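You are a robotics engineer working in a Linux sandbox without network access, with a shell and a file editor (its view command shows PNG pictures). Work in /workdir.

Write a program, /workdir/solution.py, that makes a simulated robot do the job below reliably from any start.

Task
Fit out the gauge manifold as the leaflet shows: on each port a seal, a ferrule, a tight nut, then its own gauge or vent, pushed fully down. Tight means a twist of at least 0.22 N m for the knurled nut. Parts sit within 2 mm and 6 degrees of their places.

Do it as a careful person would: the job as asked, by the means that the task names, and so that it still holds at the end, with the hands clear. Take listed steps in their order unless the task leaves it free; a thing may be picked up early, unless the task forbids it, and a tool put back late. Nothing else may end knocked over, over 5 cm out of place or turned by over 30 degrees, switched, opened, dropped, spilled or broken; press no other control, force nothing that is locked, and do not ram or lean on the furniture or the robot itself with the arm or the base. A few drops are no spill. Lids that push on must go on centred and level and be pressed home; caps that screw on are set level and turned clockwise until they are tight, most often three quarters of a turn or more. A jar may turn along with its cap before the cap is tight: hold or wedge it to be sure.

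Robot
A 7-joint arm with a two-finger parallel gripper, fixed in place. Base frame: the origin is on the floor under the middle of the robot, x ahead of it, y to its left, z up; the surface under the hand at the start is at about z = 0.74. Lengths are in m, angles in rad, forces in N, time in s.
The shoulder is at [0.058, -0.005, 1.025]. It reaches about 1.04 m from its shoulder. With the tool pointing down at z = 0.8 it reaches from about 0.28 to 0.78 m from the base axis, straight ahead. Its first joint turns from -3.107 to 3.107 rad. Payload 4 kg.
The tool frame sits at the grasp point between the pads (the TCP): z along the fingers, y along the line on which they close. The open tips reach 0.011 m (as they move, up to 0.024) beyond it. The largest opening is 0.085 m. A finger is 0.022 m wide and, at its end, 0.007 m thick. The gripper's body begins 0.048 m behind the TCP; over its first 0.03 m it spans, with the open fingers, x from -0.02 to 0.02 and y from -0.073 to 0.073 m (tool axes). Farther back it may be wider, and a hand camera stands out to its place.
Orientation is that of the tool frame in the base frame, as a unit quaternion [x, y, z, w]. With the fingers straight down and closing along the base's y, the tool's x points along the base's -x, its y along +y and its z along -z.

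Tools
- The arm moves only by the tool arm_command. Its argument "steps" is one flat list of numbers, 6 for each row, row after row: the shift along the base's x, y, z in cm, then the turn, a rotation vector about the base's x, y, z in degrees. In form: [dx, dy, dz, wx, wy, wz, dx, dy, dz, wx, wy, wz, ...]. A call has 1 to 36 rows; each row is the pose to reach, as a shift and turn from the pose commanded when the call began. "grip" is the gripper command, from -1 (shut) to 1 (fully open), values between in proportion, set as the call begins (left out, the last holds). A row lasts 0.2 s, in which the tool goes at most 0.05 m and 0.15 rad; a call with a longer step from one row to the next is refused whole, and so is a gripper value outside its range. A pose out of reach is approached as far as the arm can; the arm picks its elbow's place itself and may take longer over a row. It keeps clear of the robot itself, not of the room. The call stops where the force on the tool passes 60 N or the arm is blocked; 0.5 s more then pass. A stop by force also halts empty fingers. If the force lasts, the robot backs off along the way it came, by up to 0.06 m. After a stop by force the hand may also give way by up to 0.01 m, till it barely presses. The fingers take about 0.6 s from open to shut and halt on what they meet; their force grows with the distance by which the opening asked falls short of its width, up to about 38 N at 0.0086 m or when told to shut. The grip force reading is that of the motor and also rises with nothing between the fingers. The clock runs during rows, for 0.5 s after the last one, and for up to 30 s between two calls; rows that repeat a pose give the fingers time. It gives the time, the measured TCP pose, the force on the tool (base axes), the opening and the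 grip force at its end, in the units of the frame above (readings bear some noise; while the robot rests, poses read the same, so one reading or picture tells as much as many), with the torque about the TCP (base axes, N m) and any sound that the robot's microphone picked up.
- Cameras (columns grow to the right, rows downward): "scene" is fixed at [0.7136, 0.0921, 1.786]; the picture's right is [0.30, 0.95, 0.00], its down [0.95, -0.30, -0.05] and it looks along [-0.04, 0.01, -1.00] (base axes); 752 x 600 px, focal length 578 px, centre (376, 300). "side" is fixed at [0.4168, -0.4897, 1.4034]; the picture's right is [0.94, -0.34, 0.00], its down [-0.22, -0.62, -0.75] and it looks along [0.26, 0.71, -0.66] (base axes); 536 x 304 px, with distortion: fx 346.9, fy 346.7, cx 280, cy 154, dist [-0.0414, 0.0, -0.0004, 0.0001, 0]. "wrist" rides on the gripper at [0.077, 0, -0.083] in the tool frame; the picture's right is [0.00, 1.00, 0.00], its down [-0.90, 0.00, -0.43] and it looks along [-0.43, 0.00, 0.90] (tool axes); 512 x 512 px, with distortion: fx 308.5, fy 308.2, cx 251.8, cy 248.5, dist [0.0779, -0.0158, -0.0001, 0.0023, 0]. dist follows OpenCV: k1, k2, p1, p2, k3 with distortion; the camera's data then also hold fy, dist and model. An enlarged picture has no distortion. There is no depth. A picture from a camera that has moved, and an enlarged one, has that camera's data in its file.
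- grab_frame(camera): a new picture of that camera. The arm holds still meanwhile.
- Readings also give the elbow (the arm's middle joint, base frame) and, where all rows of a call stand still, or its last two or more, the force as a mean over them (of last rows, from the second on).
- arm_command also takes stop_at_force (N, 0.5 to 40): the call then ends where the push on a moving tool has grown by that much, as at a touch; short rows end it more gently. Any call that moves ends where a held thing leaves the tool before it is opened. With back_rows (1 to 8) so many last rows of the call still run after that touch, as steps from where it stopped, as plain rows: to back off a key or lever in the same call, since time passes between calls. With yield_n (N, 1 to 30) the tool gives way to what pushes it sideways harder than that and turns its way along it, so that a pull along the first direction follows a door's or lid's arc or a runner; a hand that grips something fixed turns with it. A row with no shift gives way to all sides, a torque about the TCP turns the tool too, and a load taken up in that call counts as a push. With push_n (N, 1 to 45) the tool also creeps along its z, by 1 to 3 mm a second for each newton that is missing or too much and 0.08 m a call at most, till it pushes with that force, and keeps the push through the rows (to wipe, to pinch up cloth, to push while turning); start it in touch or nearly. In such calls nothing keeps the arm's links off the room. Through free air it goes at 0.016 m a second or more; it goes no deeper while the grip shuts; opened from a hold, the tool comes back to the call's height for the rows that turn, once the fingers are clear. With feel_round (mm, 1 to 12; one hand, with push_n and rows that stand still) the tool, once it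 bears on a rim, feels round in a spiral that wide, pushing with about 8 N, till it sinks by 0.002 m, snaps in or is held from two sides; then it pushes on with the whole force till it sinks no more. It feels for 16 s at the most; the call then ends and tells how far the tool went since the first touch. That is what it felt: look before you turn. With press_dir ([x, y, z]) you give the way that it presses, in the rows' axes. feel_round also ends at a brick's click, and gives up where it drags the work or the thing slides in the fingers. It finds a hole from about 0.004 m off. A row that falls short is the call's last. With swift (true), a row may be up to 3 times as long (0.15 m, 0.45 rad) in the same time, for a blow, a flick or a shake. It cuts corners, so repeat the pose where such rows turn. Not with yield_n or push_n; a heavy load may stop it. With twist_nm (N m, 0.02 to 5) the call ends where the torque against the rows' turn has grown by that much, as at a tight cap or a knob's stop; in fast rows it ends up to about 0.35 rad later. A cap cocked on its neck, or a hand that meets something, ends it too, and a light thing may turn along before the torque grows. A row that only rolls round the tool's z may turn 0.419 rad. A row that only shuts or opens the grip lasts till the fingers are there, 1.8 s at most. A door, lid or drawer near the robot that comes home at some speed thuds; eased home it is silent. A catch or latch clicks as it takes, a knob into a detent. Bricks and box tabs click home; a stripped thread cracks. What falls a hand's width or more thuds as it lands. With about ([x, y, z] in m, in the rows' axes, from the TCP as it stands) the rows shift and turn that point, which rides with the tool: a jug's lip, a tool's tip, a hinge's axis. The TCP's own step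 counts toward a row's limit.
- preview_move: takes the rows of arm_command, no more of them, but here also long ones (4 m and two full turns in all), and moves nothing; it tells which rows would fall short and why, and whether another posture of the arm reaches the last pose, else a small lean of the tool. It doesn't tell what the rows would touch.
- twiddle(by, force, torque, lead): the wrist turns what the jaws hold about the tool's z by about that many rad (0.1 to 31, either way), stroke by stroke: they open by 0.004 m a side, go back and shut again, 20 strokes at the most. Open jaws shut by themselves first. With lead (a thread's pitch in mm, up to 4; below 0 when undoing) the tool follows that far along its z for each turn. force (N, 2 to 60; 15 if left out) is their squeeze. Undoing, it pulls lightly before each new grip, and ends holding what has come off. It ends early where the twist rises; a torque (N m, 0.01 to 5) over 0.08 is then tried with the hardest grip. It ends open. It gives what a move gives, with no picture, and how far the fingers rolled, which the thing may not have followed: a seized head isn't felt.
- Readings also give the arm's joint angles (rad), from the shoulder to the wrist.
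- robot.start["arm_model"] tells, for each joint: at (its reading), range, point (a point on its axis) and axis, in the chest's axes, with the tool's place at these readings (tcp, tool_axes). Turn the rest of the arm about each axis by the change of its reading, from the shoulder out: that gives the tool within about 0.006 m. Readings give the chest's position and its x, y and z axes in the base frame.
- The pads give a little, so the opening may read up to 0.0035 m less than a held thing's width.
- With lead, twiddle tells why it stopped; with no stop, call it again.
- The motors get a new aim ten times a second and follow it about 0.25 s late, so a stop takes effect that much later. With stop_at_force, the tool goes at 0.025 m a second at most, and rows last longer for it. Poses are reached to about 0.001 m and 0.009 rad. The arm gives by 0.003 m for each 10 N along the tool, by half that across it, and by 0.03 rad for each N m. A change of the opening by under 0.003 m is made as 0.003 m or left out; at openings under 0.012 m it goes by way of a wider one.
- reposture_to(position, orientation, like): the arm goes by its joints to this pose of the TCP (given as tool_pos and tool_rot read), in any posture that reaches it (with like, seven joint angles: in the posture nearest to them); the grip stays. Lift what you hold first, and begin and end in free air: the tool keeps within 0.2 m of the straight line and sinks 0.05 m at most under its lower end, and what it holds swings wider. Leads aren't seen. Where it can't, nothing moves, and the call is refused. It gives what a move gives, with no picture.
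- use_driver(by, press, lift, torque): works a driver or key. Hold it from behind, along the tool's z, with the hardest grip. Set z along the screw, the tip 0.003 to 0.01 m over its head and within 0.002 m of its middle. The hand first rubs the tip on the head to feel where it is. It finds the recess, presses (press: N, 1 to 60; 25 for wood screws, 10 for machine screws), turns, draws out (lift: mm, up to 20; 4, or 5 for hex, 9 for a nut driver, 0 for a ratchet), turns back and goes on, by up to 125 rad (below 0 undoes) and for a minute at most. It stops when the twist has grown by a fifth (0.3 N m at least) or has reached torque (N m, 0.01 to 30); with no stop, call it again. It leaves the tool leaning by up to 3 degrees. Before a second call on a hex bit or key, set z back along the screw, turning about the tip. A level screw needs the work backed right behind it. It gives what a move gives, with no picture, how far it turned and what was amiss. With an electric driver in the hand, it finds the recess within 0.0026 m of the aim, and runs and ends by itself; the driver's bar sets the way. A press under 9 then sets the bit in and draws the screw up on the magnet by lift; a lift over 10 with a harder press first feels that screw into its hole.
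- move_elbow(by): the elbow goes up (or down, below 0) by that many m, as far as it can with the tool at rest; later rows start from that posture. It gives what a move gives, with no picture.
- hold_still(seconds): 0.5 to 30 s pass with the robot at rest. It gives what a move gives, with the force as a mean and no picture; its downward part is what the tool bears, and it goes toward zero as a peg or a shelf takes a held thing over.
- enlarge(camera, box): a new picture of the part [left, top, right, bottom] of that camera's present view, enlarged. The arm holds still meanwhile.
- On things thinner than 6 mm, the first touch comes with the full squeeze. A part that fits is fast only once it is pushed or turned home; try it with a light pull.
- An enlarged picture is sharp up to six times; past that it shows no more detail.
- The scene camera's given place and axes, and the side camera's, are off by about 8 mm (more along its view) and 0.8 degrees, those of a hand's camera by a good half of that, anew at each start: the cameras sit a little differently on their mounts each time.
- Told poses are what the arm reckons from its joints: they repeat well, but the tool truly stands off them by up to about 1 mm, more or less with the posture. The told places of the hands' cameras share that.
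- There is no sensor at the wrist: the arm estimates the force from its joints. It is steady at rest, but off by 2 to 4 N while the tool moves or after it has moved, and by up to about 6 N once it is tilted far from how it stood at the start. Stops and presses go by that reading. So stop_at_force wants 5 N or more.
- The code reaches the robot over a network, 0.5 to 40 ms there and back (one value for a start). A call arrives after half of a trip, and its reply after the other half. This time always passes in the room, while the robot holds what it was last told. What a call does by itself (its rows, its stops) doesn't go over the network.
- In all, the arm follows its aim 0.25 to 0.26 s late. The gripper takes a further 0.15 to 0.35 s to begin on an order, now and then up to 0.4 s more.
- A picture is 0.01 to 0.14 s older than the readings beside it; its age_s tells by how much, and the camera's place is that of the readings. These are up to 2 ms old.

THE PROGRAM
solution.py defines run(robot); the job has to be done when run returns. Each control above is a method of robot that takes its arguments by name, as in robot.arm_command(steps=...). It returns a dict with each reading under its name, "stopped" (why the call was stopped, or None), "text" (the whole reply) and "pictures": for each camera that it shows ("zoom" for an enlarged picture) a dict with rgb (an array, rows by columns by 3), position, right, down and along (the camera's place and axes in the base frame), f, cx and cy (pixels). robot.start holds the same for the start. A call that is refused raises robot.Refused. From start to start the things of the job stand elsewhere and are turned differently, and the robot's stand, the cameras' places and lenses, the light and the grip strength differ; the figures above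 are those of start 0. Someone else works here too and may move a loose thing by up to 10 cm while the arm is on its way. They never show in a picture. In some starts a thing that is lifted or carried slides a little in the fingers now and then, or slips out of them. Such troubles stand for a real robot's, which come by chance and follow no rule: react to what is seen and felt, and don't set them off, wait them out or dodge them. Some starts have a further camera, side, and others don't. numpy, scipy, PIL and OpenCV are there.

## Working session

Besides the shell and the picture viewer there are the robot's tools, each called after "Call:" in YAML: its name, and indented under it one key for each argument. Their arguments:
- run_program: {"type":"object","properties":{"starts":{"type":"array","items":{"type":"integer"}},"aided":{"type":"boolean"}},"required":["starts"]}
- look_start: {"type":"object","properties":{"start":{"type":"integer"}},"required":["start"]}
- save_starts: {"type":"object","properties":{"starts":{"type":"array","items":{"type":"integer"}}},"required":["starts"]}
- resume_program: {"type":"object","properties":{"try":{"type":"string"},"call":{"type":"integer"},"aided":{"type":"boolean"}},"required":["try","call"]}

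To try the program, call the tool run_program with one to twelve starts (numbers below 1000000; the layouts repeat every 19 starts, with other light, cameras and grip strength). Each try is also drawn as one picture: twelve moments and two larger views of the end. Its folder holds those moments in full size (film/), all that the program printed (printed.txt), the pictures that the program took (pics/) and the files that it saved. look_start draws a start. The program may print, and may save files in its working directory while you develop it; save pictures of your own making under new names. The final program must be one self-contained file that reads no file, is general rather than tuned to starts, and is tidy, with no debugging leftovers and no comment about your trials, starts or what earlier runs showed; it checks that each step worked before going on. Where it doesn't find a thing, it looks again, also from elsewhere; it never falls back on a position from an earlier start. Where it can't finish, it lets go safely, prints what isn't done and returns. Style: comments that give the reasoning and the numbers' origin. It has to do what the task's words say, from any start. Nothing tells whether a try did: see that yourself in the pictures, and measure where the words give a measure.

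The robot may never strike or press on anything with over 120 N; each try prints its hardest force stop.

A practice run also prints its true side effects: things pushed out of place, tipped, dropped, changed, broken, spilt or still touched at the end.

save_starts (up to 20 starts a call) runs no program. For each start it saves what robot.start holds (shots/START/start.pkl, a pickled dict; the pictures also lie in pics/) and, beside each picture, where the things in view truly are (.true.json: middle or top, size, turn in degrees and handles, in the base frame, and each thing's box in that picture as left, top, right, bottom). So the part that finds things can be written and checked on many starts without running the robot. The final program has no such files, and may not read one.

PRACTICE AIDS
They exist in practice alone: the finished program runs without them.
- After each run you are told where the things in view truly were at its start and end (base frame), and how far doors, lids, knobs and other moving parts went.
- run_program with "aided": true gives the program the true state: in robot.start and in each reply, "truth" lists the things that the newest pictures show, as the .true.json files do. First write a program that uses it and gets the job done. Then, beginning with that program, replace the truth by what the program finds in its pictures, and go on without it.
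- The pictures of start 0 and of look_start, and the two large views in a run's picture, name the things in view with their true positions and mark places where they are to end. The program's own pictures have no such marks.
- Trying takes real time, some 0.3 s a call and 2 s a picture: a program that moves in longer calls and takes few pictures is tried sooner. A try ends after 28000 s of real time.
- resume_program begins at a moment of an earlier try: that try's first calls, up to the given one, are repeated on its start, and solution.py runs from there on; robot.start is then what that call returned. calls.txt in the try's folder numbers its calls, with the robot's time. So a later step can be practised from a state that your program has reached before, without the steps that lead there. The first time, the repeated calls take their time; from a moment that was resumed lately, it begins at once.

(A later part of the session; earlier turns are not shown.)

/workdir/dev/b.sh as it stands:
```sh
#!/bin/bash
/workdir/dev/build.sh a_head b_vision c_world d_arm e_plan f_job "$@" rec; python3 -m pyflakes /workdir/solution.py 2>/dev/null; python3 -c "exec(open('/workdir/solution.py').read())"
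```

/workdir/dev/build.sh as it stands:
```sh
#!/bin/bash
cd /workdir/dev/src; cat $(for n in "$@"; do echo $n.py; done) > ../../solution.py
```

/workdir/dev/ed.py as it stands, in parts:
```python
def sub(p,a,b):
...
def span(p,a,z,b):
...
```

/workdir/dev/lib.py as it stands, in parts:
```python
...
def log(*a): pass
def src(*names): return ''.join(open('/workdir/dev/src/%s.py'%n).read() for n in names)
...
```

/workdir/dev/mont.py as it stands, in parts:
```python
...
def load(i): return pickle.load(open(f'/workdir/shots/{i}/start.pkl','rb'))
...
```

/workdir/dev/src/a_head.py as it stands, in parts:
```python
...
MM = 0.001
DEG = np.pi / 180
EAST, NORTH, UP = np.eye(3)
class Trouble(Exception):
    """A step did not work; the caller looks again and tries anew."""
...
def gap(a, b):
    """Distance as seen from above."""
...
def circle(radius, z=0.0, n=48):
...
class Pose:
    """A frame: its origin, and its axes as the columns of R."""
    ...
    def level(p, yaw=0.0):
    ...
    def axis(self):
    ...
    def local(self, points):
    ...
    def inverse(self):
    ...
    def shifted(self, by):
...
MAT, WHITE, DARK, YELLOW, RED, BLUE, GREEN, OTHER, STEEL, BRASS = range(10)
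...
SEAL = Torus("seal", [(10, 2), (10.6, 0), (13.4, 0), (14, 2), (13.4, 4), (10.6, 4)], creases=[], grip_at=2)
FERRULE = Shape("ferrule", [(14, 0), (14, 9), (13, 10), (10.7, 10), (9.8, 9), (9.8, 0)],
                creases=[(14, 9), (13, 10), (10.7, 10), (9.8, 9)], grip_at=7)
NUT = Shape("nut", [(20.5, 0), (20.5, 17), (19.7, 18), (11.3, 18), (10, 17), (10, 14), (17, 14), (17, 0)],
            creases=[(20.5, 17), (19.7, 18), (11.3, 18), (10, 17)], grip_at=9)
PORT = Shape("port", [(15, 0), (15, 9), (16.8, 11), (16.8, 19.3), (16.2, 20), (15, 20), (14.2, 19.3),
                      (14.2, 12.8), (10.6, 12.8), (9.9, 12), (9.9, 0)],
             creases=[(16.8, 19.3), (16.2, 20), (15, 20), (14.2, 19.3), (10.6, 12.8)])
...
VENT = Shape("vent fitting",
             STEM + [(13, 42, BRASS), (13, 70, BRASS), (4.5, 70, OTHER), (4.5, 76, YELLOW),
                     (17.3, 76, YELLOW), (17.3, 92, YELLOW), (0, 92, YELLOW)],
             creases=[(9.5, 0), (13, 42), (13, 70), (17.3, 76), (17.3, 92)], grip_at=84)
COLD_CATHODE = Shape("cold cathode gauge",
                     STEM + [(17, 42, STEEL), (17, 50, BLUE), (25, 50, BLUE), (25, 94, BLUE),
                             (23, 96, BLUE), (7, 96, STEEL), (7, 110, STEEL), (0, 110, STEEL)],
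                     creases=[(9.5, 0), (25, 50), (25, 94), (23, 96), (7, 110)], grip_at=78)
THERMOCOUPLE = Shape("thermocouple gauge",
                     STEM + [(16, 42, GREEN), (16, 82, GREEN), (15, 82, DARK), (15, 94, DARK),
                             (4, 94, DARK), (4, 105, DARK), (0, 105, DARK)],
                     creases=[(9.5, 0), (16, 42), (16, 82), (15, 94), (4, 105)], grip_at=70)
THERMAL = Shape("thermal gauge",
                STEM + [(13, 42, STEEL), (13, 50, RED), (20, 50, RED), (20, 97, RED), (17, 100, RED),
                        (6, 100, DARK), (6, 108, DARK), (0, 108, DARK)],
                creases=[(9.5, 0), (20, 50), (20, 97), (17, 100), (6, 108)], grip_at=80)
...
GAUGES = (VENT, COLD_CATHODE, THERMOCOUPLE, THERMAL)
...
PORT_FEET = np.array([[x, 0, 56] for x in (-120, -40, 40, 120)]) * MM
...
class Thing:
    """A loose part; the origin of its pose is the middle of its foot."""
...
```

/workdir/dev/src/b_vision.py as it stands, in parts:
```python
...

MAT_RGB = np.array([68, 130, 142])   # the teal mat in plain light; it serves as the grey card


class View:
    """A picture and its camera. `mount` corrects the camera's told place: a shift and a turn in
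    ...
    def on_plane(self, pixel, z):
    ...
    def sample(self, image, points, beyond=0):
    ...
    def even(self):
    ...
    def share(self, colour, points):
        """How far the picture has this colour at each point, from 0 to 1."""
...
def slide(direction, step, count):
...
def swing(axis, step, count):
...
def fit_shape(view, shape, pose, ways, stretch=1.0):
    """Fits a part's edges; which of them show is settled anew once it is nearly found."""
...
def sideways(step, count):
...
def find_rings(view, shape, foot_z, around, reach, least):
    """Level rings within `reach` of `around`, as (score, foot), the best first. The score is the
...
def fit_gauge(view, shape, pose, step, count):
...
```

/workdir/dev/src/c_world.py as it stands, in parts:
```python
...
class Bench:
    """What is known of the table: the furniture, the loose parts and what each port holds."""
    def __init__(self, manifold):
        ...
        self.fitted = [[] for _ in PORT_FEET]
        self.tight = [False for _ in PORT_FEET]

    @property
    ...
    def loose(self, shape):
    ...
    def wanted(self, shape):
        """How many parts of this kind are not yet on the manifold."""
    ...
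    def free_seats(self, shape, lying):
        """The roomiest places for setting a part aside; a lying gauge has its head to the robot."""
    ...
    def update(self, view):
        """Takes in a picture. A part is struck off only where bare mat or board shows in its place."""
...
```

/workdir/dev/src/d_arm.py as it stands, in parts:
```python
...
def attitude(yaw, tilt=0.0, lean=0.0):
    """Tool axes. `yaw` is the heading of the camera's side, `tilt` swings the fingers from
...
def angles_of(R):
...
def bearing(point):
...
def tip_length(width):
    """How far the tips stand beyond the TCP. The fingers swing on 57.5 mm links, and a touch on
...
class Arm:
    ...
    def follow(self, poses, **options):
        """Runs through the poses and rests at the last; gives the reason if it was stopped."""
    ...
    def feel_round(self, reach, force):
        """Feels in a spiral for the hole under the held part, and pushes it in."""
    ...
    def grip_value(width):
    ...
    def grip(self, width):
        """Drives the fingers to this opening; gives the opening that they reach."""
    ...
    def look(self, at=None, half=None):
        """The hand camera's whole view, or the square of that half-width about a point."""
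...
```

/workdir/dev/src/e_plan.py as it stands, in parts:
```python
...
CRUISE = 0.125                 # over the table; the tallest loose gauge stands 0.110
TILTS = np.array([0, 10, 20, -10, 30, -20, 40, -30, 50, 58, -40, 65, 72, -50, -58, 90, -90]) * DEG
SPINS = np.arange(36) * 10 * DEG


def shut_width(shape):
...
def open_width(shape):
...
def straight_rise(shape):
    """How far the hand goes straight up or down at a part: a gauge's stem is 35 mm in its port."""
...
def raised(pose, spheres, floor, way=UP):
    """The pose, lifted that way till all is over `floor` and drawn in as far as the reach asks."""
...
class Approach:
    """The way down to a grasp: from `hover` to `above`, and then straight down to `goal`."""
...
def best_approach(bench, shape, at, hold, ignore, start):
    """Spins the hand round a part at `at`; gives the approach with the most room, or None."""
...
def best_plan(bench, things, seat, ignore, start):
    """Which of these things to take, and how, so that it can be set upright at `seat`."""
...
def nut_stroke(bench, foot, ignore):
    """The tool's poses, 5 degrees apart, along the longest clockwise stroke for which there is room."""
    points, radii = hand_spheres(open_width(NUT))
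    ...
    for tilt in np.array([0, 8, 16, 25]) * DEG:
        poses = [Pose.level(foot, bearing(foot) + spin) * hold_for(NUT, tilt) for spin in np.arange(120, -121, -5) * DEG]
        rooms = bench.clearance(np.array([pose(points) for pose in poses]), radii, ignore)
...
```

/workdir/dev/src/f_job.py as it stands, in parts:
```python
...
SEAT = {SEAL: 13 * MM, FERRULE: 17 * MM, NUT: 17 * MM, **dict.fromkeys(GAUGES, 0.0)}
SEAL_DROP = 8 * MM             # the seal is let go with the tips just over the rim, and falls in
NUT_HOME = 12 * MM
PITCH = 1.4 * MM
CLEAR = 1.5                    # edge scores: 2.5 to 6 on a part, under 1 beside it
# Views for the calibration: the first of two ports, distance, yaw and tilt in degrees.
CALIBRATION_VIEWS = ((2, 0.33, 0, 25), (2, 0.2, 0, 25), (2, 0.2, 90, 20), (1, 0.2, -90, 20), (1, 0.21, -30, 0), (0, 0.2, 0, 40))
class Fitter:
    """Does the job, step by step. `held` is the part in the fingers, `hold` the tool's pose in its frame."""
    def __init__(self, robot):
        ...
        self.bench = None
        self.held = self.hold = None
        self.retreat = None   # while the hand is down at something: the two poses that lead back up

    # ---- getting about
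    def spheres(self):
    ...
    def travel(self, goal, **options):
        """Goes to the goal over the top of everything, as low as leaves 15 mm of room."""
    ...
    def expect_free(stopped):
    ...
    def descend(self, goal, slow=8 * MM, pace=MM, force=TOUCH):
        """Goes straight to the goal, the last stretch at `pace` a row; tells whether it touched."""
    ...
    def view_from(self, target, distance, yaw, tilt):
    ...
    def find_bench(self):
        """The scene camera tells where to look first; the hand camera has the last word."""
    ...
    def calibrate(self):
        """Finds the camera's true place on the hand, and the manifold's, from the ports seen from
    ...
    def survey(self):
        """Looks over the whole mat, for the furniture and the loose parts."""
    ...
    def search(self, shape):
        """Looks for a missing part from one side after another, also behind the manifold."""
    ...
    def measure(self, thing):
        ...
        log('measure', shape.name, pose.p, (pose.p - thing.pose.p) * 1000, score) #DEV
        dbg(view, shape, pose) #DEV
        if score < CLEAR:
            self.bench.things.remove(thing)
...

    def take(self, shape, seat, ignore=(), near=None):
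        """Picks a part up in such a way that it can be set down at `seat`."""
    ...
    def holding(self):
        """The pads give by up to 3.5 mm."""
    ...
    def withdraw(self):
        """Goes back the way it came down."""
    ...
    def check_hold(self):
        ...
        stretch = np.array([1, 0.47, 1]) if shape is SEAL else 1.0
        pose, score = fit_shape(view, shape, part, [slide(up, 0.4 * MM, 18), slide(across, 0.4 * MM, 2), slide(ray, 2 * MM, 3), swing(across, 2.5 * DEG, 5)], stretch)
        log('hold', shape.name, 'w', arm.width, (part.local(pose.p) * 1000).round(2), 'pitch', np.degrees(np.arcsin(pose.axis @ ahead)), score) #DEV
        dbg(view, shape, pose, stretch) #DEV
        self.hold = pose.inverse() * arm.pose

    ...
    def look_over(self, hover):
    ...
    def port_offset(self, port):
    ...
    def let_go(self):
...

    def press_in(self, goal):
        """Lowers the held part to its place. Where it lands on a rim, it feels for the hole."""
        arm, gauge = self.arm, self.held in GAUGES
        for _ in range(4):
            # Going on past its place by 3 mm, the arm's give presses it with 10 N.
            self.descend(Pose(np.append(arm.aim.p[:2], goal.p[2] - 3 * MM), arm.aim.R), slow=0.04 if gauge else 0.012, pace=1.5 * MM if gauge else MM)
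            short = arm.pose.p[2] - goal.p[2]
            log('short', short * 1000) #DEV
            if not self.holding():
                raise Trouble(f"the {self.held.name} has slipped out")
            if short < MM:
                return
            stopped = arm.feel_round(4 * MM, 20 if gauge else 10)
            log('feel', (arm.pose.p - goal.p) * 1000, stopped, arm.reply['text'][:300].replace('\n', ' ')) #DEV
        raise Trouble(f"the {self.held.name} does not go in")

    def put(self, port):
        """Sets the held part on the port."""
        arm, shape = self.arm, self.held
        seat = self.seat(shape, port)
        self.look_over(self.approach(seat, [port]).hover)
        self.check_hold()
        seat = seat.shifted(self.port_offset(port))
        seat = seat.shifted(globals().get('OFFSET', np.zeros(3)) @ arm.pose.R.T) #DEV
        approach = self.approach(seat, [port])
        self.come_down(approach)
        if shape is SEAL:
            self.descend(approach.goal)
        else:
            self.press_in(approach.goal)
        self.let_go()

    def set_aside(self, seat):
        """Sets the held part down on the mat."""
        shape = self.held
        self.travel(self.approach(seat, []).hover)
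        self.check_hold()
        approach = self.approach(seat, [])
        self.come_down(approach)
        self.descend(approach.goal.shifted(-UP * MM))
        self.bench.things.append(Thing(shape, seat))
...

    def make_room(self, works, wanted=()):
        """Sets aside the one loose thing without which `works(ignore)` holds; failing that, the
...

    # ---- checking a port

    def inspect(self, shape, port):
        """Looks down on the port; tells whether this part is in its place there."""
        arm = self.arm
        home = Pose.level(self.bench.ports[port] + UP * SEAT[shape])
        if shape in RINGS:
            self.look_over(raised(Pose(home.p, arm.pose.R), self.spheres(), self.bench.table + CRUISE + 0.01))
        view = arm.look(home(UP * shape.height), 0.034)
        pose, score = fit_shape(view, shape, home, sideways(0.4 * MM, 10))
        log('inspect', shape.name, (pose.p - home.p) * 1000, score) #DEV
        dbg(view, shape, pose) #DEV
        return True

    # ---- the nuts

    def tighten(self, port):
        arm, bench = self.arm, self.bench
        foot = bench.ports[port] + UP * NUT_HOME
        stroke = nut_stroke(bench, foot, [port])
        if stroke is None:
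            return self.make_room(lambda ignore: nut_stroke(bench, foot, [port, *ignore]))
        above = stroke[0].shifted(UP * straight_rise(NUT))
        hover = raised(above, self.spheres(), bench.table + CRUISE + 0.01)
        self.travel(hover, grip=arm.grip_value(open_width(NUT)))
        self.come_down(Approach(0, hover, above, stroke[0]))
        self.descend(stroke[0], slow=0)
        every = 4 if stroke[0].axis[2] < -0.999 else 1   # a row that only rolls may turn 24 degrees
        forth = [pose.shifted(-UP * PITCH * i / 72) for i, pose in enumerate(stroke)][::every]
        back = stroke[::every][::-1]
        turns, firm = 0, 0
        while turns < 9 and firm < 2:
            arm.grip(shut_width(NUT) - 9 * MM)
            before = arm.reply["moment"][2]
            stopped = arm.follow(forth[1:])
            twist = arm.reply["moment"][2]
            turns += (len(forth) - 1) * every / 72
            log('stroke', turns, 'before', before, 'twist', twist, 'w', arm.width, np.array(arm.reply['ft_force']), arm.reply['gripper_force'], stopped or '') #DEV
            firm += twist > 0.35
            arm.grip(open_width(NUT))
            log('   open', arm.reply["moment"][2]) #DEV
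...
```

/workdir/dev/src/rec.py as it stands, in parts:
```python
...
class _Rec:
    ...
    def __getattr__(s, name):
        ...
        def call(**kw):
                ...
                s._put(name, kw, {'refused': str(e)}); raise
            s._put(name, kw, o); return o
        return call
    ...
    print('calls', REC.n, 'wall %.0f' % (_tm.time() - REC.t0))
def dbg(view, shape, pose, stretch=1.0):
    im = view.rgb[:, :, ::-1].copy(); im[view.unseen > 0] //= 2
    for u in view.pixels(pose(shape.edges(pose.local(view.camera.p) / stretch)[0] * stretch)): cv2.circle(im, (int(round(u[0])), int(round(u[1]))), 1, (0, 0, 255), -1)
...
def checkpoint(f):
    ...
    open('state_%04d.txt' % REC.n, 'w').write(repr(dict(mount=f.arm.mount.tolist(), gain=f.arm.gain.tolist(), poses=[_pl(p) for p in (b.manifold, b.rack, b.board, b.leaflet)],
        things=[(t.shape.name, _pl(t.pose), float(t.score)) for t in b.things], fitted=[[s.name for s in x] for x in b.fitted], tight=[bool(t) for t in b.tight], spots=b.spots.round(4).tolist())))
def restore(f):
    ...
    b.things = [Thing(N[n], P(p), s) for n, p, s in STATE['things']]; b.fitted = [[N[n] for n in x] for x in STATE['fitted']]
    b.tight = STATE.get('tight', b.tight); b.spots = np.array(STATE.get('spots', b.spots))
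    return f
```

View /workdir/v/a.png

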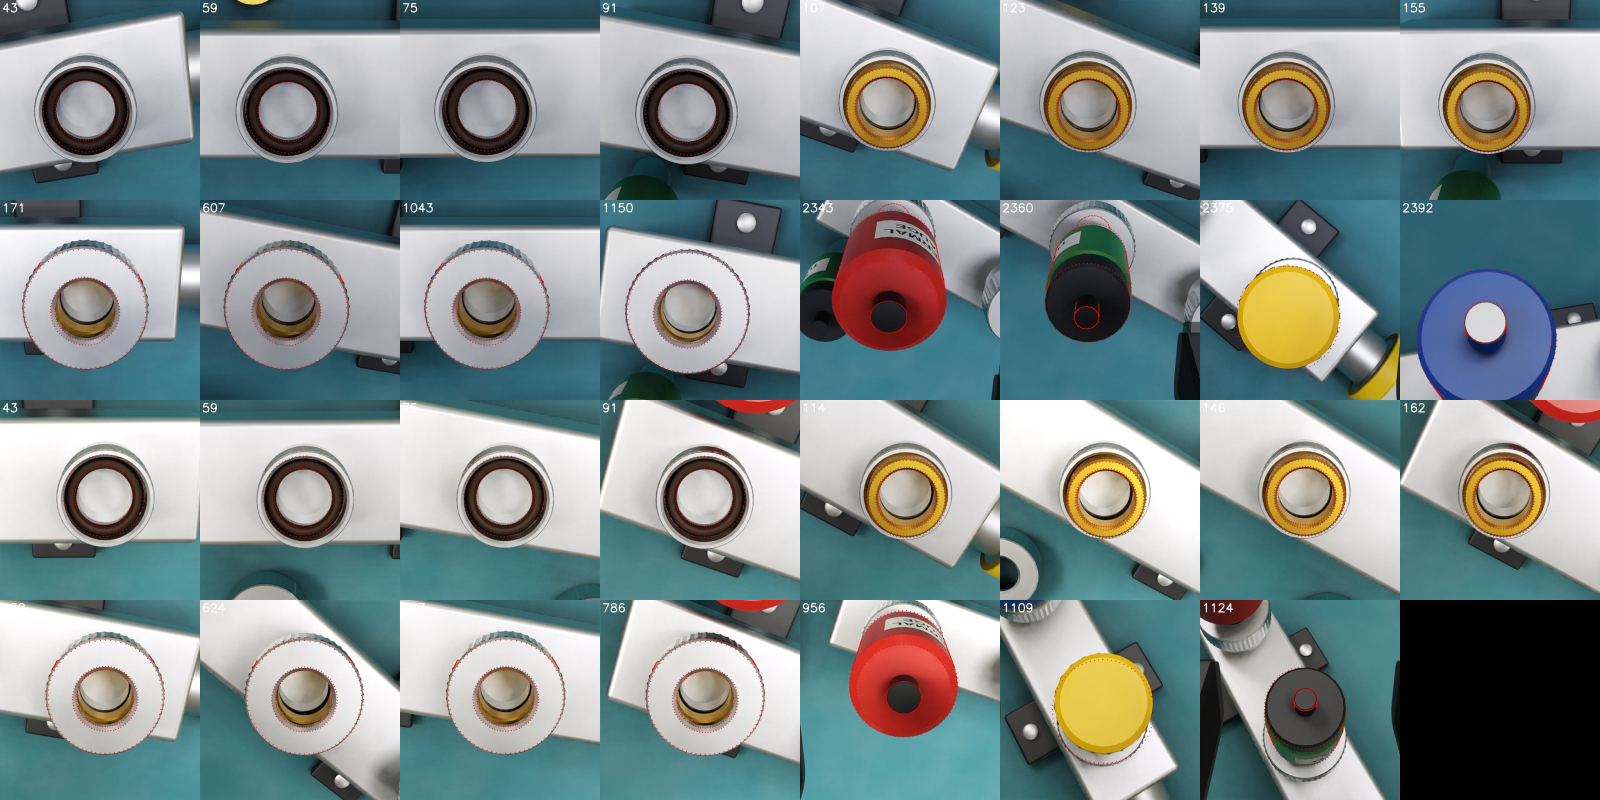

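```bash
cd /workdir; grep -h inspect runs/026_start*/log.txt | cut -c1-70 | awk '{$1="";print}' | sort | tr '\n' ';' | tr -s ' '; cat dev/ed.py
python3 - <<'E'
import sys; sys.path.insert(0,'dev')
from lib import *
import re
exec(src('a_head','b_vision','c_world','d_arm'))
for r in ('026_start0','026_start7'):
    S=eval(open(f'runs/{r}/state_0043.txt').read()); b=Bench(Pose(*map(np.array,S['poses'][0])))
    f=open(f'runs/{r}/rec.pkl','rb'); R=[pickle.load(f) for i in range(200)]
    L=open(f'runs/{r}/log.txt').read()
    for m in re.finditer(r'\[(\d+)\] (inspect|port \d) (\S+)',L):
        n=int(m[1])
        if n>=200: break
        p=R[n][2]['pictures']['zoom']; p['rgb']=cv2.imdecode(p['rgb'],1); v=View(p,np.array(S['mount']),np.array(S['gain']))
        c=v.on_plane([256,256],b.table+0.07); foot=min(b.ports,key=lambda q:gap(q,c))
        g=v.even.mean(2); val=lambda r,z:v.sample(g,foot+circle(r*MM,z*MM))
        print(r[-6:],n,m[2],m[3],'cord %3.0f..%3.0f hole %3.0f rim %3.0f'%(val(12,16.8).min(),val(12,16.8).max(),np.median(val(7,10)),np.median(val(15.6,20))),'dark %.2f yellow %.2f'%(v.share(DARK,foot+circle(.012,.0168)).mean(),v.share(YELLOW,foot+circle(.0118,.027)).mean()), 'bright at nut %.2f'%v.share(WHITE,foot+circle(.0125,.035)).mean())
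E
```

```text
 inspect cold cathode gauge [-0.1 0.2 0. ] 4.143; inspect ferrule [ 0.1625 -0.125 0. ] 3.89; inspect ferrule [ 0.2375 -0.425 0. ] 4.039; inspect ferrule [ 0.8 -0.0125 0. ] 3.669; inspect ferrule [ 0.875 -0.05 0. ] 3.931; inspect ferrule [-0.0125 0.7125 0. ] 4.175; inspect ferrule [0.3375 0.2125 0. ] 4.083; inspect ferrule [0.425 0.0375 0. ] 3.816; inspect ferrule [0.675 0.4875 0. ] 3.799; inspect nut [ 0. -0.125 0. ] 3.361; inspect nut [ 0.0375 -0.0625 0. ] 3.434; inspect nut [-0.025 0.1375 0. ] 3.604; inspect nut [-0.0875 0.075 0. ] 3.778; inspect nut [0.125 0.3375 0. ] 3.051; inspect nut [0.125 0.475 0. ] 3.307; inspect nut [0.2875 0.075 0. ] 3.742; inspect nut [0.3625 0.525 0. ] 3.316; inspect seal [ 0.1375 -0.4 0. ] 3.432; inspect seal [-0.025 0.45 0. ] 3.66; inspect seal [-0.225 -0.15 0. ] 3.128; inspect seal [-0.325 -0.275 0. ] 3.046; inspect seal [0.0875 0.5125 0. ] 3.842; inspect seal [0.0875 0.7375 0. ] 3.255; inspect seal [0.1875 0.4875 0. ] 3.718; inspect seal [0.2375 0.2625 0. ] 3.676; inspect thermal gauge [-0.175 -0.1375 0. ] 2.638; inspect thermal gauge [0.225 0.15 0. ] 3.376; inspect thermocouple gauge [ 0.3125 -0.0375 0. ] 3.513; inspect thermocouple gauge [-0.025 0.3375 0. ] 2.01; inspect vent fitting [-0.2875 0.1 0. ] 2.801; inspect vent fitting [-1.8375 -2.8375 0. ] 2.246;def sub(p,a,b):
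    p='/workdir/dev/src/'+p+'.py'; s=open(p).read(); assert s.count(a)==1,(p,a,s.count(a)); open(p,'w').write(s.replace(a,b))
def span(p,a,z,b):
    p='/workdir/dev/src/'+p+'.py'; s=open(p).read(); assert s.count(a)==1,(p,a,s.count(a)); i=s.index(a); j=s.index(z,i) if z else len(s); open(p,'w').write(s[:i]+b+s[j:])
start0 37 port 0 port cord 185..234 hole 209 rim 217 dark 0.00 yellow 0.00 bright at nut 0.73
start0 43 inspect seal cord  20.. 46 hole 187 rim 189 dark 0.57 yellow 0.00 bright at nut 0.44
start0 53 port 1 port cord 174..222 hole 203 rim 213 dark 0.00 yellow 0.00 bright at nut 0.73
start0 59 inspect seal cord  27.. 44 hole 174 rim 193 dark 0.92 yellow 0.00 bright at nut 0.41
start0 69 port 2 port cord 157..214 hole 189 rim 207 dark 0.00 yellow 0.00 bright at nut 0.69
start0 75 inspect seal cord  29.. 42 hole 174 rim 193 dark 0.94 yellow 0.00 bright at nut 0.43
start0 85 port 3 port cord 160..218 hole 197 rim 209 dark 0.00 yellow 0.00 bright at nut 0.71
start0 91 inspect seal cord  30.. 42 hole 179 rim 196 dark 0.93 yellow 0.00 bright at nut 0.41
start0 101 port 0 port cord  21.. 41 hole 175 rim 179 dark 0.70 yellow 0.00 bright at nut 0.43
start0 107 inspect ferrule cord  78..161 hole 165 rim 178 dark 0.00 yellow 1.00 bright at nut 0.21
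start0 117 port 1 port cord  38.. 48 hole 200 rim 222 dark 0.67 yellow 0.00 bright at nut 0.42
start0 123 inspect ferrule cord  73..144 hole 150 rim 189 dark 0.00 yellow 1.00 bright at nut 0.19
start0 133 port 2 port cord  34.. 52 hole 202 rim 226 dark 0.58 yellow 0.00 bright at nut 0.46
start0 139 inspect ferrule cord  67..153 hole 149 rim 190 dark 0.00 yellow 1.00 bright at nut 0.20
start0 149 port 3 port cord  37.. 53 hole 191 rim 215 dark 0.60 yellow 0.00 bright at nut 0.36
start0 155 inspect ferrule cord  74..156 hole 156 rim 203 dark 0.00 yellow 1.00 bright at nut 0.19
start0 165 port 0 port cord  79..157 hole 162 rim 181 dark 0.00 yellow 1.00 bright at nut 0.18
start0 171 inspect nut cord  50..240 hole 155 rim 217 dark 0.00 yellow 0.00 bright at nut 1.00
start7 37 port 0 port cord 166..194 hole 179 rim 185 dark 0.00 yellow 0.00 bright at nut 0.72
start7 43 inspect seal cord  33.. 49 hole 175 rim 187 dark 0.83 yellow 0.00 bright at nut 0.43
start7 53 port 1 port cord 143..181 hole 164 rim 172 dark 0.00 yellow 0.00 bright at nut 0.71
start7 59 inspect seal cord  28.. 45 hole 159 rim 177 dark 0.96 yellow 0.00 bright at nut 0.44
start7 69 port 2 port cord 162..201 hole 182 rim 191 dark 0.00 yellow 0.00 bright at nut 0.73
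start7 75 inspect seal cord  30.. 46 hole 163 rim 182 dark 0.73 yellow 0.00 bright at nut 0.45
start7 85 port 3 port cord 162..198 hole 181 rim 191 dark 0.00 yellow 0.00 bright at nut 0.79
start7 91 inspect seal cord  32.. 48 hole 171 rim 188 dark 0.74 yellow 0.00 bright at nut 0.51
start7 108 port 0 port cord  22.. 36 hole 162 rim 177 dark 1.00 yellow 0.00 bright at nut 0.45
start7 114 inspect ferrule cord  63..134 hole 143 rim 174 dark 0.00 yellow 1.00 bright at nut 0.26
start7 124 port 1 port cord  30.. 51 hole 184 rim 202 dark 0.66 yellow 0.01 bright at nut 0.53
start7 130 inspect ferrule cord  67..155 hole 150 rim 197 dark 0.00 yellow 1.00 bright at nut 0.26
start7 140 port 2 port cord  24.. 40 hole 161 rim 178 dark 0.89 yellow 0.00 bright at nut 0.45
start7 146 inspect ferrule cord  62..144 hole 140 rim 181 dark 0.00 yellow 1.00 bright at nut 0.29
start7 156 port 3 port cord  27.. 42 hole 165 rim 183 dark 1.00 yellow 0.00 bright at nut 0.44
start7 162 inspect ferrule cord  31..141 hole 137 rim 174 dark 0.00 yellow 1.00 bright at nut 0.31
start7 182 port 0 port cord  68..126 hole 140 rim 167 dark 0.00 yellow 1.00 bright at nut 0.19
start7 188 inspect nut cord  54..201 hole 142 rim 187 dark 0.05 yellow 0.00 bright at nut 1.00
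```

```bash
cd /workdir; cp -r dev/src dev/src_026; python3 - <<'E'
import sys; sys.path.insert(0,'dev')
from ed import *
open('/workdir/dev/src/b_vision.py','a').write('''

def find_on_port(view, shape, home):
    """The pose of such a part on the port, at or near `home`, or None. A port's own rims pass
    for the edges of a seal or a ferrule, so these are first found by their colour."""
    ways = sideways(0.6 * MM, 14)
    if shape in (SEAL, FERRULE):
        rings = find_rings(view, shape, home.p[2], home.p, 0.016, 0.6)
        log('rings', [(round(float(s), 2), ((p - home.p) * 1000).round(1)) for s, p in rings]) #DEV
        if not rings:
            return None
        home, ways = Pose.level(rings[0][1]), sideways(0.4 * MM, 4)
    elif shape in GAUGES:   # one that has caught on the seal stands 14 mm high
        home, ways = home.shifted(UP * 7 * MM), sideways(0.8 * MM, 8) + [slide(UP, 3.5 * MM, 2)]
    pose, score = fit_shape(view, shape, home, ways)
    log('on port', shape.name, (pose.p - home.p) * 1000, score) #DEV
    dbg(view, shape, pose, 1.0, home) #DEV
    if shape is NUT and view.share(YELLOW, pose(circle(12.5 * MM, NUT.height))).mean() > 0.2:
        return None
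    return pose if score > CLEAR or shape in (SEAL, FERRULE) else None
''')
sub('b_vision','MAT_RGB = np.array([68, 130, 142])   # the teal mat in plain light; it serves as the grey card\n','MAT_RGB = np.array([68, 130, 142])   # the teal mat in plain light; it serves as the grey card\nCLEAR = 1.5                          # edge scores: 2.5 to 6 on a part, under 1 beside it\n')
sub('f_job','CLEAR = 1.5                    # edge scores: 2.5 to 6 on a part, under 1 beside it\n','''# Twists in N m, as the arm reads them: its noise stays under 0.2, and the pads slip at 0.35 to 0.6.
SNUG, FIRM, TIGHT = 0.3, 0.45, 0.25
''')
sub('c_world',"        self.tight = [False for _ in PORT_FEET]\n","")
sub('f_job',"        self.held = self.hold = None\n        self.retreat","        self.held = self.hold = None\n        self.done = set()     # (step, port), once it is checked\n        self.retreat")
span('f_job','    def press_in(self, goal):','    def make_room','''    def press_in(self, goal):
        """Lowers the held part to its place. Where it lands on a rim, it feels for the hole. A
        gauge need only be 10 mm into its nut: let go, it lines itself up."""
        arm, gauge = self.arm, self.held in GAUGES
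        for tries in range(3):
            if tries:
                stopped = arm.feel_round(4 * MM, 10)
                log('feel', (arm.pose.p - goal.p) * 1000, stopped) #DEV
            # Going on past its place by 3 mm, the arm's give presses it with 10 N.
            self.descend(Pose(np.append(arm.aim.p[:2], goal.p[2] - 3 * MM), arm.aim.R), slow=0.04 if gauge else 0.012, pace=1.5 * MM if gauge else MM)
            log('short', (arm.pose.p[2] - goal.p[2]) * 1000) #DEV
            if not self.holding():
                raise Trouble(f"the {self.held.name} has slipped out")
            if arm.pose.p[2] - goal.p[2] < (20 * MM if gauge else MM):
                return
        raise Trouble(f"the {self.held.name} does not go in")

    def put(self, port):
        """Sets the held part on the port."""
        shape = self.held
        seat = self.seat(shape, port)
        self.look_over(self.approach(seat, [port]).hover)
        self.check_hold()
        seat = seat.shifted(self.port_offset(port))
        seat = seat.shifted(globals().get('OFFSET', np.zeros(3)) @ self.arm.pose.R.T) #DEV
        approach = self.approach(seat, [port])
        self.come_down(approach)
        if shape is SEAL:
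            self.descend(approach.goal)
        else:
            self.press_in(approach.goal)
        self.bench.fitted[port].append(shape)
        self.let_go()

    def set_aside(self, seat):
        """Sets the held part down on the mat."""
        self.travel(self.approach(seat, []).hover)
        self.check_hold()
        approach = self.approach(seat, [])
        self.come_down(approach)
        self.descend(approach.goal.shifted(-UP * MM))
        self.bench.things.append(Thing(self.held, seat))
        self.let_go()

    def free_hand(self):
        """Sets down what the hand holds, wherever there is room."""
        for lying in (False, True)[:1 + (self.held in GAUGES)]:
            for seat in self.bench.free_seats(self.held, lying):
                if best_approach(self.bench, self.held, seat, self.hold, [], self.arm.pose):
                    return self.set_aside(seat)
        raise Trouble(f"there is no room to set the {self.held.name} down")

''')
span('f_job','    # ---- checking a port',None,'''    # ---- checking a port

    def inspect(self, shape, port):
        """Looks down on the port; tells whether the part is home there. A ring that lies askew
        counts as loose again."""
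        bench = self.bench
        home = Pose.level(bench.ports[port] + UP * SEAT[shape])
        self.view_from(home(UP * shape.height), 0.19, 0, 20)
        pose = find_on_port(self.arm.look(home(UP * shape.height), 0.04), shape, home)
        log('inspect', shape.name, pose and (pose.p - home.p) * 1000) #DEV
        if pose and shape in GAUGES:
            return self.push_down(np.append(pose.p[:2], home.p[2] + shape.height))
        if pose and gap(pose.p, home.p) < 1.5 * MM:
            return True
        bench.fitted[port].remove(shape)
        if pose:
            bench.things.append(Thing(shape, Pose.level(np.append(pose.p[:2], bench.ports[port][2] + PORT.height + MM))))
        return False

    def push_down(self, top):
        """Pushes on a gauge with the shut fingers; tells whether they bear where its top should be."""
        arm = self.arm
        goal = Pose(top + UP * tip_length(0), attitude(bearing(top)))
        above = goal.shifted(UP * 0.04)
        self.travel(above, grip=-1)
        self.retreat = [above, above]
        self.descend(goal.shifted(-UP * 6 * MM), slow=0.024, pace=1.5 * MM, force=15)
        log('push', (arm.pose.p[2] - goal.p[2]) * 1000) #DEV
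        if arm.pose.p[2] - goal.p[2] > 1.5 * MM:
            arm.feel_round(2 * MM, 30)
            log('push felt', (arm.pose.p - goal.p) * 1000, arm.reply['stopped']) #DEV
        down = abs(arm.pose.p[2] - goal.p[2]) < 1.5 * MM
        self.withdraw()
        return down

    # ---- the nuts

    def screw(self, stroke, twist, most):
        """Turns the nut, stroke by stroke, till the twist grows by so much or the fingers have
        rolled `most` degrees; tells whether it was the twist."""
        arm = self.arm
        every = 4 if stroke[0].axis[2] < -0.999 else 1   # a row that only rolls may turn 24 degrees
        stroke = stroke[:1 + most // STROKE_STEP]
        forth = [pose.shifted(-UP * PITCH * i * STROKE_STEP / 360) for i, pose in enumerate(stroke)]
        for _ in range(0, most, (len(stroke) - 1) * STROKE_STEP):
            arm.grip(0)
            stopped = arm.follow(forth[::every] + forth[-1:], twist_nm=twist)
            reached = np.argmax([np.trace(pose.R.T @ arm.pose.R) for pose in stroke])
            log('stroke', twist, 'rolled', reached * STROKE_STEP, 'of', (len(stroke) - 1) * STROKE_STEP, 'M', arm.reply["moment"][2], 'w', arm.width, arm.reply['gripper_force'], (stopped or '')[:50]) #DEV
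            arm.grip(open_width(NUT))
            self.expect_free(arm.follow(stroke[reached::-every] + stroke[:1]))
            if stopped:
                return True
        return False

    def tighten(self, port):
        """The nut runs free for three and a half turns, and is tight within 200 degrees from there.
        Noise can end a stroke early, so it is turned on till it has resisted twice, or the pads
        slip; in that case a last stroke proves the twist."""
        arm, bench = self.arm, self.bench
        home = Pose.level(bench.ports[port] + UP * NUT_HOME)
        stroke = nut_stroke(bench, home.p, [port])
        if stroke is None:
            return self.make_room(lambda ignore: nut_stroke(bench, home.p, [port, *ignore]))
        above = stroke[0].shifted(UP * straight_rise(NUT))
        hover = raised(above, self.spheres(), bench.table + CRUISE + 0.01)
        self.travel(hover, grip=arm.grip_value(open_width(NUT)))
        self.come_down(Approach(0, hover, above, stroke[0]))
        self.descend(stroke[0], slow=0)
        tight = self.screw(stroke, SNUG, 5 * 360) and (
            self.screw(stroke, FIRM, 240) and self.screw(stroke, FIRM, 120) or self.screw(stroke, TIGHT, 120))
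        self.withdraw()
        # From up here the camera sees the nut at a slant, so that its height shows.
        view = arm.look(home(UP * NUT.height), 0.034)
        pose, score = fit_shape(view, NUT, home, [slide(UP, 0.5 * MM, 14), slide(arm.pose.R[:, 1], 0.4 * MM, 2)])
        log('tight', tight, (pose.p - home.p) * 1000, score) #DEV
        dbg(view, NUT, pose, 1.0, home) #DEV
        return tight and score > CLEAR and pose.p[2] < home.p[2] + 2.5 * MM

    # ---- the whole

    def recover(self, set_down):
        """After trouble: gets clear, and looks what has become of things round about."""
        arm = self.arm
        if self.held and not self.holding():
            arm.grip(max(arm.width + 6 * MM, open_width(self.held)))
            self.held = None
        if self.retreat:
            self.withdraw()
        if self.held and set_down:
            self.free_hand()
        if not self.held:
            self.view_from(np.append(arm.pose.p[:2], self.bench.table), 0.34, 0, 22)
            self.bench.update(arm.look())

    def fit_part(self, shape, port):
        """One try at fitting a part; tells whether it is home."""
        bench, seat = self.bench, self.seat(shape, port)
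        if self.held not in (None, shape):
            self.free_hand()
        if self.held is None:
            # A part that has slipped out and is nowhere to be seen may have fallen onto the port.
            if shape not in bench.fitted[port] and len(bench.loose(shape)) < bench.wanted(shape):
                bench.fitted[port].append(shape)
            if shape in bench.fitted[port] and self.inspect(shape, port):
                return True
            if shape in bench.fitted[port]:
                return False
            askew = any(gap(thing.middle, seat.p) < 0.02 for thing in bench.loose(shape))
            try:
                self.take(shape, seat, [port], seat.p if askew else None)
            except NoRoom:
                return self.make_room(lambda ignore: best_plan(bench, bench.loose(shape), seat, [port, *ignore], self.arm.pose), bench.loose(shape))
        self.put(port)
        return self.inspect(shape, port)

    def do(self, step, port):
        """Tries a step till it has worked, if those before it on this port have."""
        log('=====', getattr(step, 'name', step), port); checkpoint(self) #DEV
        if any((earlier, port) not in self.done for earlier in STEPS[port][:STEPS[port].index(step)]):
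            return
        for tries in range(4 if step is TIGHTEN else 8):
            try:
                if (step, port) in self.done or (self.tighten(port) if step is TIGHTEN else self.fit_part(step, port)):
                    return self.done.add((step, port))
            except (Trouble, self.robot.Refused) as trouble:
                log('TROUBLE', trouble) #DEV
                # A part that twice fails to go in is set down, to be taken afresh.
                with suppress(Trouble, self.robot.Refused):
                    self.recover(set_down=tries % 2 or isinstance(trouble, NoRoom))

    def next_gauge(self, ports):
        """The easiest gauge goes first, which clears the way for the others."""
        def cost(port):
            things = self.bench.loose(GAUGES[port])
            plan = things and best_plan(self.bench, things, self.seat(GAUGES[port], port), [port], self.arm.pose)
            return plan.cost if plan else np.inf

        return min(ports, key=cost)

    def work(self):
        if self.bench is None: #DEV1
            self.find_bench()
            if not any(self.calibrate() for _ in range(3)):
                raise Trouble("the ports are not seen clearly")
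            self.survey()
        ports = list(range(len(GAUGES)))
        for steps in ([SEAL], [FERRULE], [NUT, TIGHTEN]):
            for port, step in itertools.product(ports, steps):
                self.do(step, port)
        while ports:
            port = self.next_gauge(ports)
            ports.remove(port)
            self.do(GAUGES[port], port)

    def leave(self):
        """Empties the hand and takes it well clear."""
        if self.held:
            self.recover(set_down=True)
        if self.bench:
            self.travel(raised(self.arm.pose, self.spheres(), self.bench.table + 0.25))


def run(robot):
    fitter = Fitter(robot)
    if 'STATE' in globals(): restore(fitter) #DEV
    for stage in (fitter.work, fitter.leave):
        try:
            stage()
        except (Trouble, robot.Refused) as trouble:
            print("Stopped:", trouble)
    for port, steps in enumerate(STEPS):
        left = [getattr(step, "name", step) for step in steps if (step, port) not in fitter.done]
        if left:
            print(f"Not done on port {port + 1} from the end cap:", ", ".join(left))
''')
sub('f_job','NUT_HOME = 12 * MM\n','NUT_HOME = 12 * MM\nTIGHTEN = "tightening"\nSTEPS = [(SEAL, FERRULE, NUT, TIGHTEN, gauge) for gauge in GAUGES]\n')
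sub('e_plan','SPINS = np.arange(36) * 10 * DEG\n','SPINS = np.arange(36) * 10 * DEG\nSTROKE_STEP = 5                # degrees\n')
sub('e_plan','np.arange(120, -121, -5) * DEG','np.arange(120, -121, -STROKE_STEP) * DEG')
sub('e_plan',"The tool's poses, 5 degrees apart, along","The tool's poses along")
# in-hand fit
span('f_job',"        pose, score = fit_shape(view, shape, part, [slide(up","        self.hold = pose.inverse()",'''        ways = [slide(up, 0.4 * MM, 18), slide(across, 0.4 * MM, 2), slide(ray, 2 * MM, 3)]
        pose, score = fit_shape(view, shape, part, ways, stretch)
        # Seen along its axis, a part looks much the same when it is pitched; that takes clear proof.
        pitched, better = fit_shape(view, shape, part, ways + [swing(across, 2.5 * DEG, 5)], stretch)
        log('hold', shape.name, 'w', arm.width, (part.local(pose.p) * 1000).round(2), score, '|', (part.local(pitched.p) * 1000).round(2), 'pitch', np.degrees(np.arcsin(pitched.axis @ ahead)), better, 'tilt', angles_of(arm.pose.R)[1] / DEG, true_hold(shape, part)) #DEV
        if better > 1.15 * score:
            pose = pitched
        dbg(view, shape, pose, stretch, part) #DEV
''')
sub('f_job',"        dbg(view, shape, pose) #DEV\n        if score < CLEAR:","        dbg(view, shape, pose, 1.0, thing.pose) #DEV\n        if score < CLEAR:")
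sub('f_job',"        dbg(view, shape, pose) #DEV\n        return pose.p - known.p","        dbg(view, shape, pose, 1.0, known) #DEV\n        return pose.p - known.p")
span('rec',"def dbg(view",'    im = view','''def true_hold(shape, part):
    m = part(UP * shape.height / 2)
    T = [t for t in REC.last.get('truth') or [] if shape.name in t['name'] and np.linalg.norm(np.array(t['centre']) - m) < 0.03]
    return T and 'TRUE %s tilt %s' % (((part.local(T[0]['centre']) - UP * shape.height / 2) * 1000).round(1), T[0]['tilt'])
def dbg(view, shape, pose, stretch=1.0, nominal=None):
    with open('fits.pkl', 'ab') as f: _pk.dump((REC.n, shape.name, _pl(pose), _pl(nominal), _pl(view.camera), cv2.imencode('.png', view.unseen)[1], view.gain), f)
''')
sub('rec',"s._put(name, kw, o); return o","s._put(name, kw, o); s.last = o; return o")
sub('rec',"tight=[bool(t) for t in b.tight]","done=[(getattr(s, 'name', s), p) for s, p in f.done]")
sub('rec',"b.tight = STATE.get('tight', b.tight); ","f.done = {(N.get(s, TIGHTEN), p) for s, p in STATE['done']}; ")
E
dev/b.sh; python3 - <<'E'
import sys; sys.path.insert(0,'dev')
from lib import *
import re
def dbg(*a): pass
def log(*a): print('   ',*a)
exec(src('a_head','b_vision','c_world','d_arm'))
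for r in ('026_start7',):
    S=eval(open(f'runs/{r}/state_0043.txt').read()); b=Bench(Pose(*map(np.array,S['poses'][0])))
    f=open(f'runs/{r}/rec.pkl','rb'); R=[pickle.load(f) for i in range(1125)]
    for n,shape,port,z in ((37,SEAL,0,13),(43,SEAL,0,13),(108,FERRULE,0,17),(114,FERRULE,0,17),(182,NUT,0,17),(188,NUT,0,17),(951,THERMAL,3,0),(956,THERMAL,3,0),(1100,VENT,0,0),(1109,VENT,0,0),(1119,THERMOCOUPLE,2,0),(1124,THERMOCOUPLE,2,0)):
        p=R[n][2]['pictures']['zoom']; p['rgb']=cv2.imdecode(p['rgb'],1); v=View(p,np.array(S['mount']),np.array(S['gain']))
        t=time.time();print(n,shape.name,find_on_port(v,shape,Pose.level(b.ports[port]+UP*z*MM)) is not None,round(time.time()-t,2))
E
```

```text
    rings []
37 seal False 0.02
    rings [(1.48, array([0., 0., 0.]))]
    on port seal [-0.025  0.45   0.   ] 3.659715
43 seal True 0.04
    rings []
108 ferrule False 0.01
    rings [(1.31, array([1.2, 0. , 0. ]))]
    on port ferrule [-0.375 -0.05   0.   ] 3.930998
114 ferrule True 0.03
    on port nut [7.2  1.05 0.  ] 1.0554974
182 nut False 0.06
    on port nut [ 0.    -0.131  0.   ] 3.3591545
188 nut True 0.05
    on port thermal gauge [ 6.875  4.    -1.422] 1.5067186
951 thermal gauge True 0.05
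    on port thermal gauge [ 0.05   0.15  -7.437] 3.388864
956 thermal gauge True 0.06
    on port vent fitting [ -4.225  -4.925 -36.203] 3.411608
1100 vent fitting True 0.05
    on port vent fitting [-2.15  -2.8   -3.391] 2.5890524
1109 vent fitting True 0.04
    on port thermocouple gauge [-4.975 -7.325 11.594] 0.39632133
1119 thermocouple gauge False 0.06
    on port thermocouple gauge [ 0.375  0.15  -8.859] 3.6398401
1124 thermocouple gauge True 0.06
```

```bash
cd /workdir; python3 - <<'E'
import sys; sys.path.insert(0,'dev')
from ed import *
span('b_vision','def find_on_port(',None,'''def find_on_port(view, shape, home):
    """The pose of such a part on the port, at or near `home`, or None. The rims of a port pass for
    a part's edges, so its colour has to show first; a nut is known by hiding the brass."""
    if shape in GAUGES:   # one that has caught on the seal stands 14 mm high
        pose, score = fit_gauge(view, shape, home.shifted(UP * 7 * MM), 2 * MM, 3)
        log('colour', score) #DEV
        return fit_shape(view, shape, pose, sideways(0.8 * MM, 4) + [slide(UP, 2 * MM, 4)])[0] if score > 0.35 else None
    if shape is NUT:
        pose, score = fit_shape(view, shape, home, sideways(0.6 * MM, 14))
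        brass = view.share(YELLOW, pose(circle(12.5 * MM, NUT.height))).mean()
        return pose if score > CLEAR and brass < 0.2 else None
    rings = find_rings(view, shape, home.p[2], home.p, 0.016, 0.6)
    return fit_shape(view, shape, Pose.level(rings[0][1]), sideways(0.4 * MM, 4))[0] if rings else None
''')
sub('f_job',"        pose = find_on_port(self.arm.look(home(UP * shape.height), 0.04), shape, home)\n","        view = self.arm.look(home(UP * shape.height), 0.04)\n        pose = find_on_port(view, shape, home)\n        dbg(view, shape, pose or home, 1.0, home) #DEV\n")
E
dev/b.sh; python3 - <<'E'
import sys; sys.path.insert(0,'dev')
from lib import *
import re
def dbg(*a): pass
def log(*a): print('   ',*a,end='')
exec(src('a_head','b_vision','c_world','d_arm'))
for r,N,cases in (('026_start7',1125,((951,THERMAL,3,0),(956,THERMAL,3,0),(1100,VENT,0,0),(1109,VENT,0,0),(1119,THERMOCOUPLE,2,0),(1124,THERMOCOUPLE,2,0),(966,COLD_CATHODE,1,0))),('026_start0',2393,((2343,THERMAL,3,0),(2360,THERMOCOUPLE,2,0),(2375,VENT,0,0),(2392,COLD_CATHODE,1,0)))):
    S=eval(open(f'runs/{r}/state_0043.txt').read()); b=Bench(Pose(*map(np.array,S['poses'][0])))
    f=open(f'runs/{r}/rec.pkl','rb'); R=[pickle.load(f) for i in range(N)]
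    for n,shape,port,z in cases:
        p=R[n][2]['pictures']['zoom']; p['rgb']=cv2.imdecode(p['rgb'],1); v=View(p,np.array(S['mount']),np.array(S['gain']))
        t=time.time(); q=find_on_port(v,shape,Pose.level(b.ports[port]+UP*z*MM)); print(n,shape.name,q and (q.p-b.ports[port])*1000,round(time.time()-t,2))
E
```

```text
    colour 0.19929034496586118951 thermal gauge None 0.03
    colour 0.9988178311923746956 thermal gauge [ 0.05   0.15  -0.437] 0.09
    colour 0.038461539894342421100 vent fitting None 0.01
    colour 1.01109 vent fitting [-2.15  -2.8    3.625] 0.06
    colour -0.091746292311453231119 thermocouple gauge None 0.02
    colour 0.8004010071357091124 thermocouple gauge [ 0.375  0.15  -1.875] 0.09
    colour 0.2372463819531582966 cold cathode gauge None 0.02
    colour 0.96335437281515862343 thermal gauge [-0.275 -0.15  -0.188] 0.07
    colour 0.89025289330927332360 thermocouple gauge [-0.675 -0.075 -1.625] 0.11
    colour 1.02375 vent fitting [1.525 1.125 4.625] 0.04
    colour 0.86918260849214852392 cold cathode gauge [-0.05   0.175 -0.812] 0.08
```

```bash
cd /workdir; sed -i 's/\[0\] if score > 0.35 else None/[0] if score > 0.5 else None/' dev/src/b_vision.py; dev/b.sh
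cat > dev/sum.py <<'E'
import sys,re,glob
for d in sorted(glob.glob(f'/workdir/runs/{sys.argv[1]}_*'),key=lambda s:int(s.split('start')[1])):
    try: L=open(d+'/log.txt').read().split('\n')
    except: continue
    P=open(d+'/printed.txt').read().strip().split('\n')
    print('##',d.split('/')[-1],'|'.join(P[-3:])[-200:],'grip',max([float(l.split()[3]) for l in L if '] grip' in l] or [0]))
    step=''
    for l in L:
        if '=====' in l: step=l.split('=====')[1]
        elif 'TROUBLE' in l or 'set aside' in l or 'push felt' in l or '] feel' in l or 'tight False' in l or 'tight None' in l or re.search('inspect .* None',l): print('  ',step,l[:110])
E
```

```text
(no output)
```

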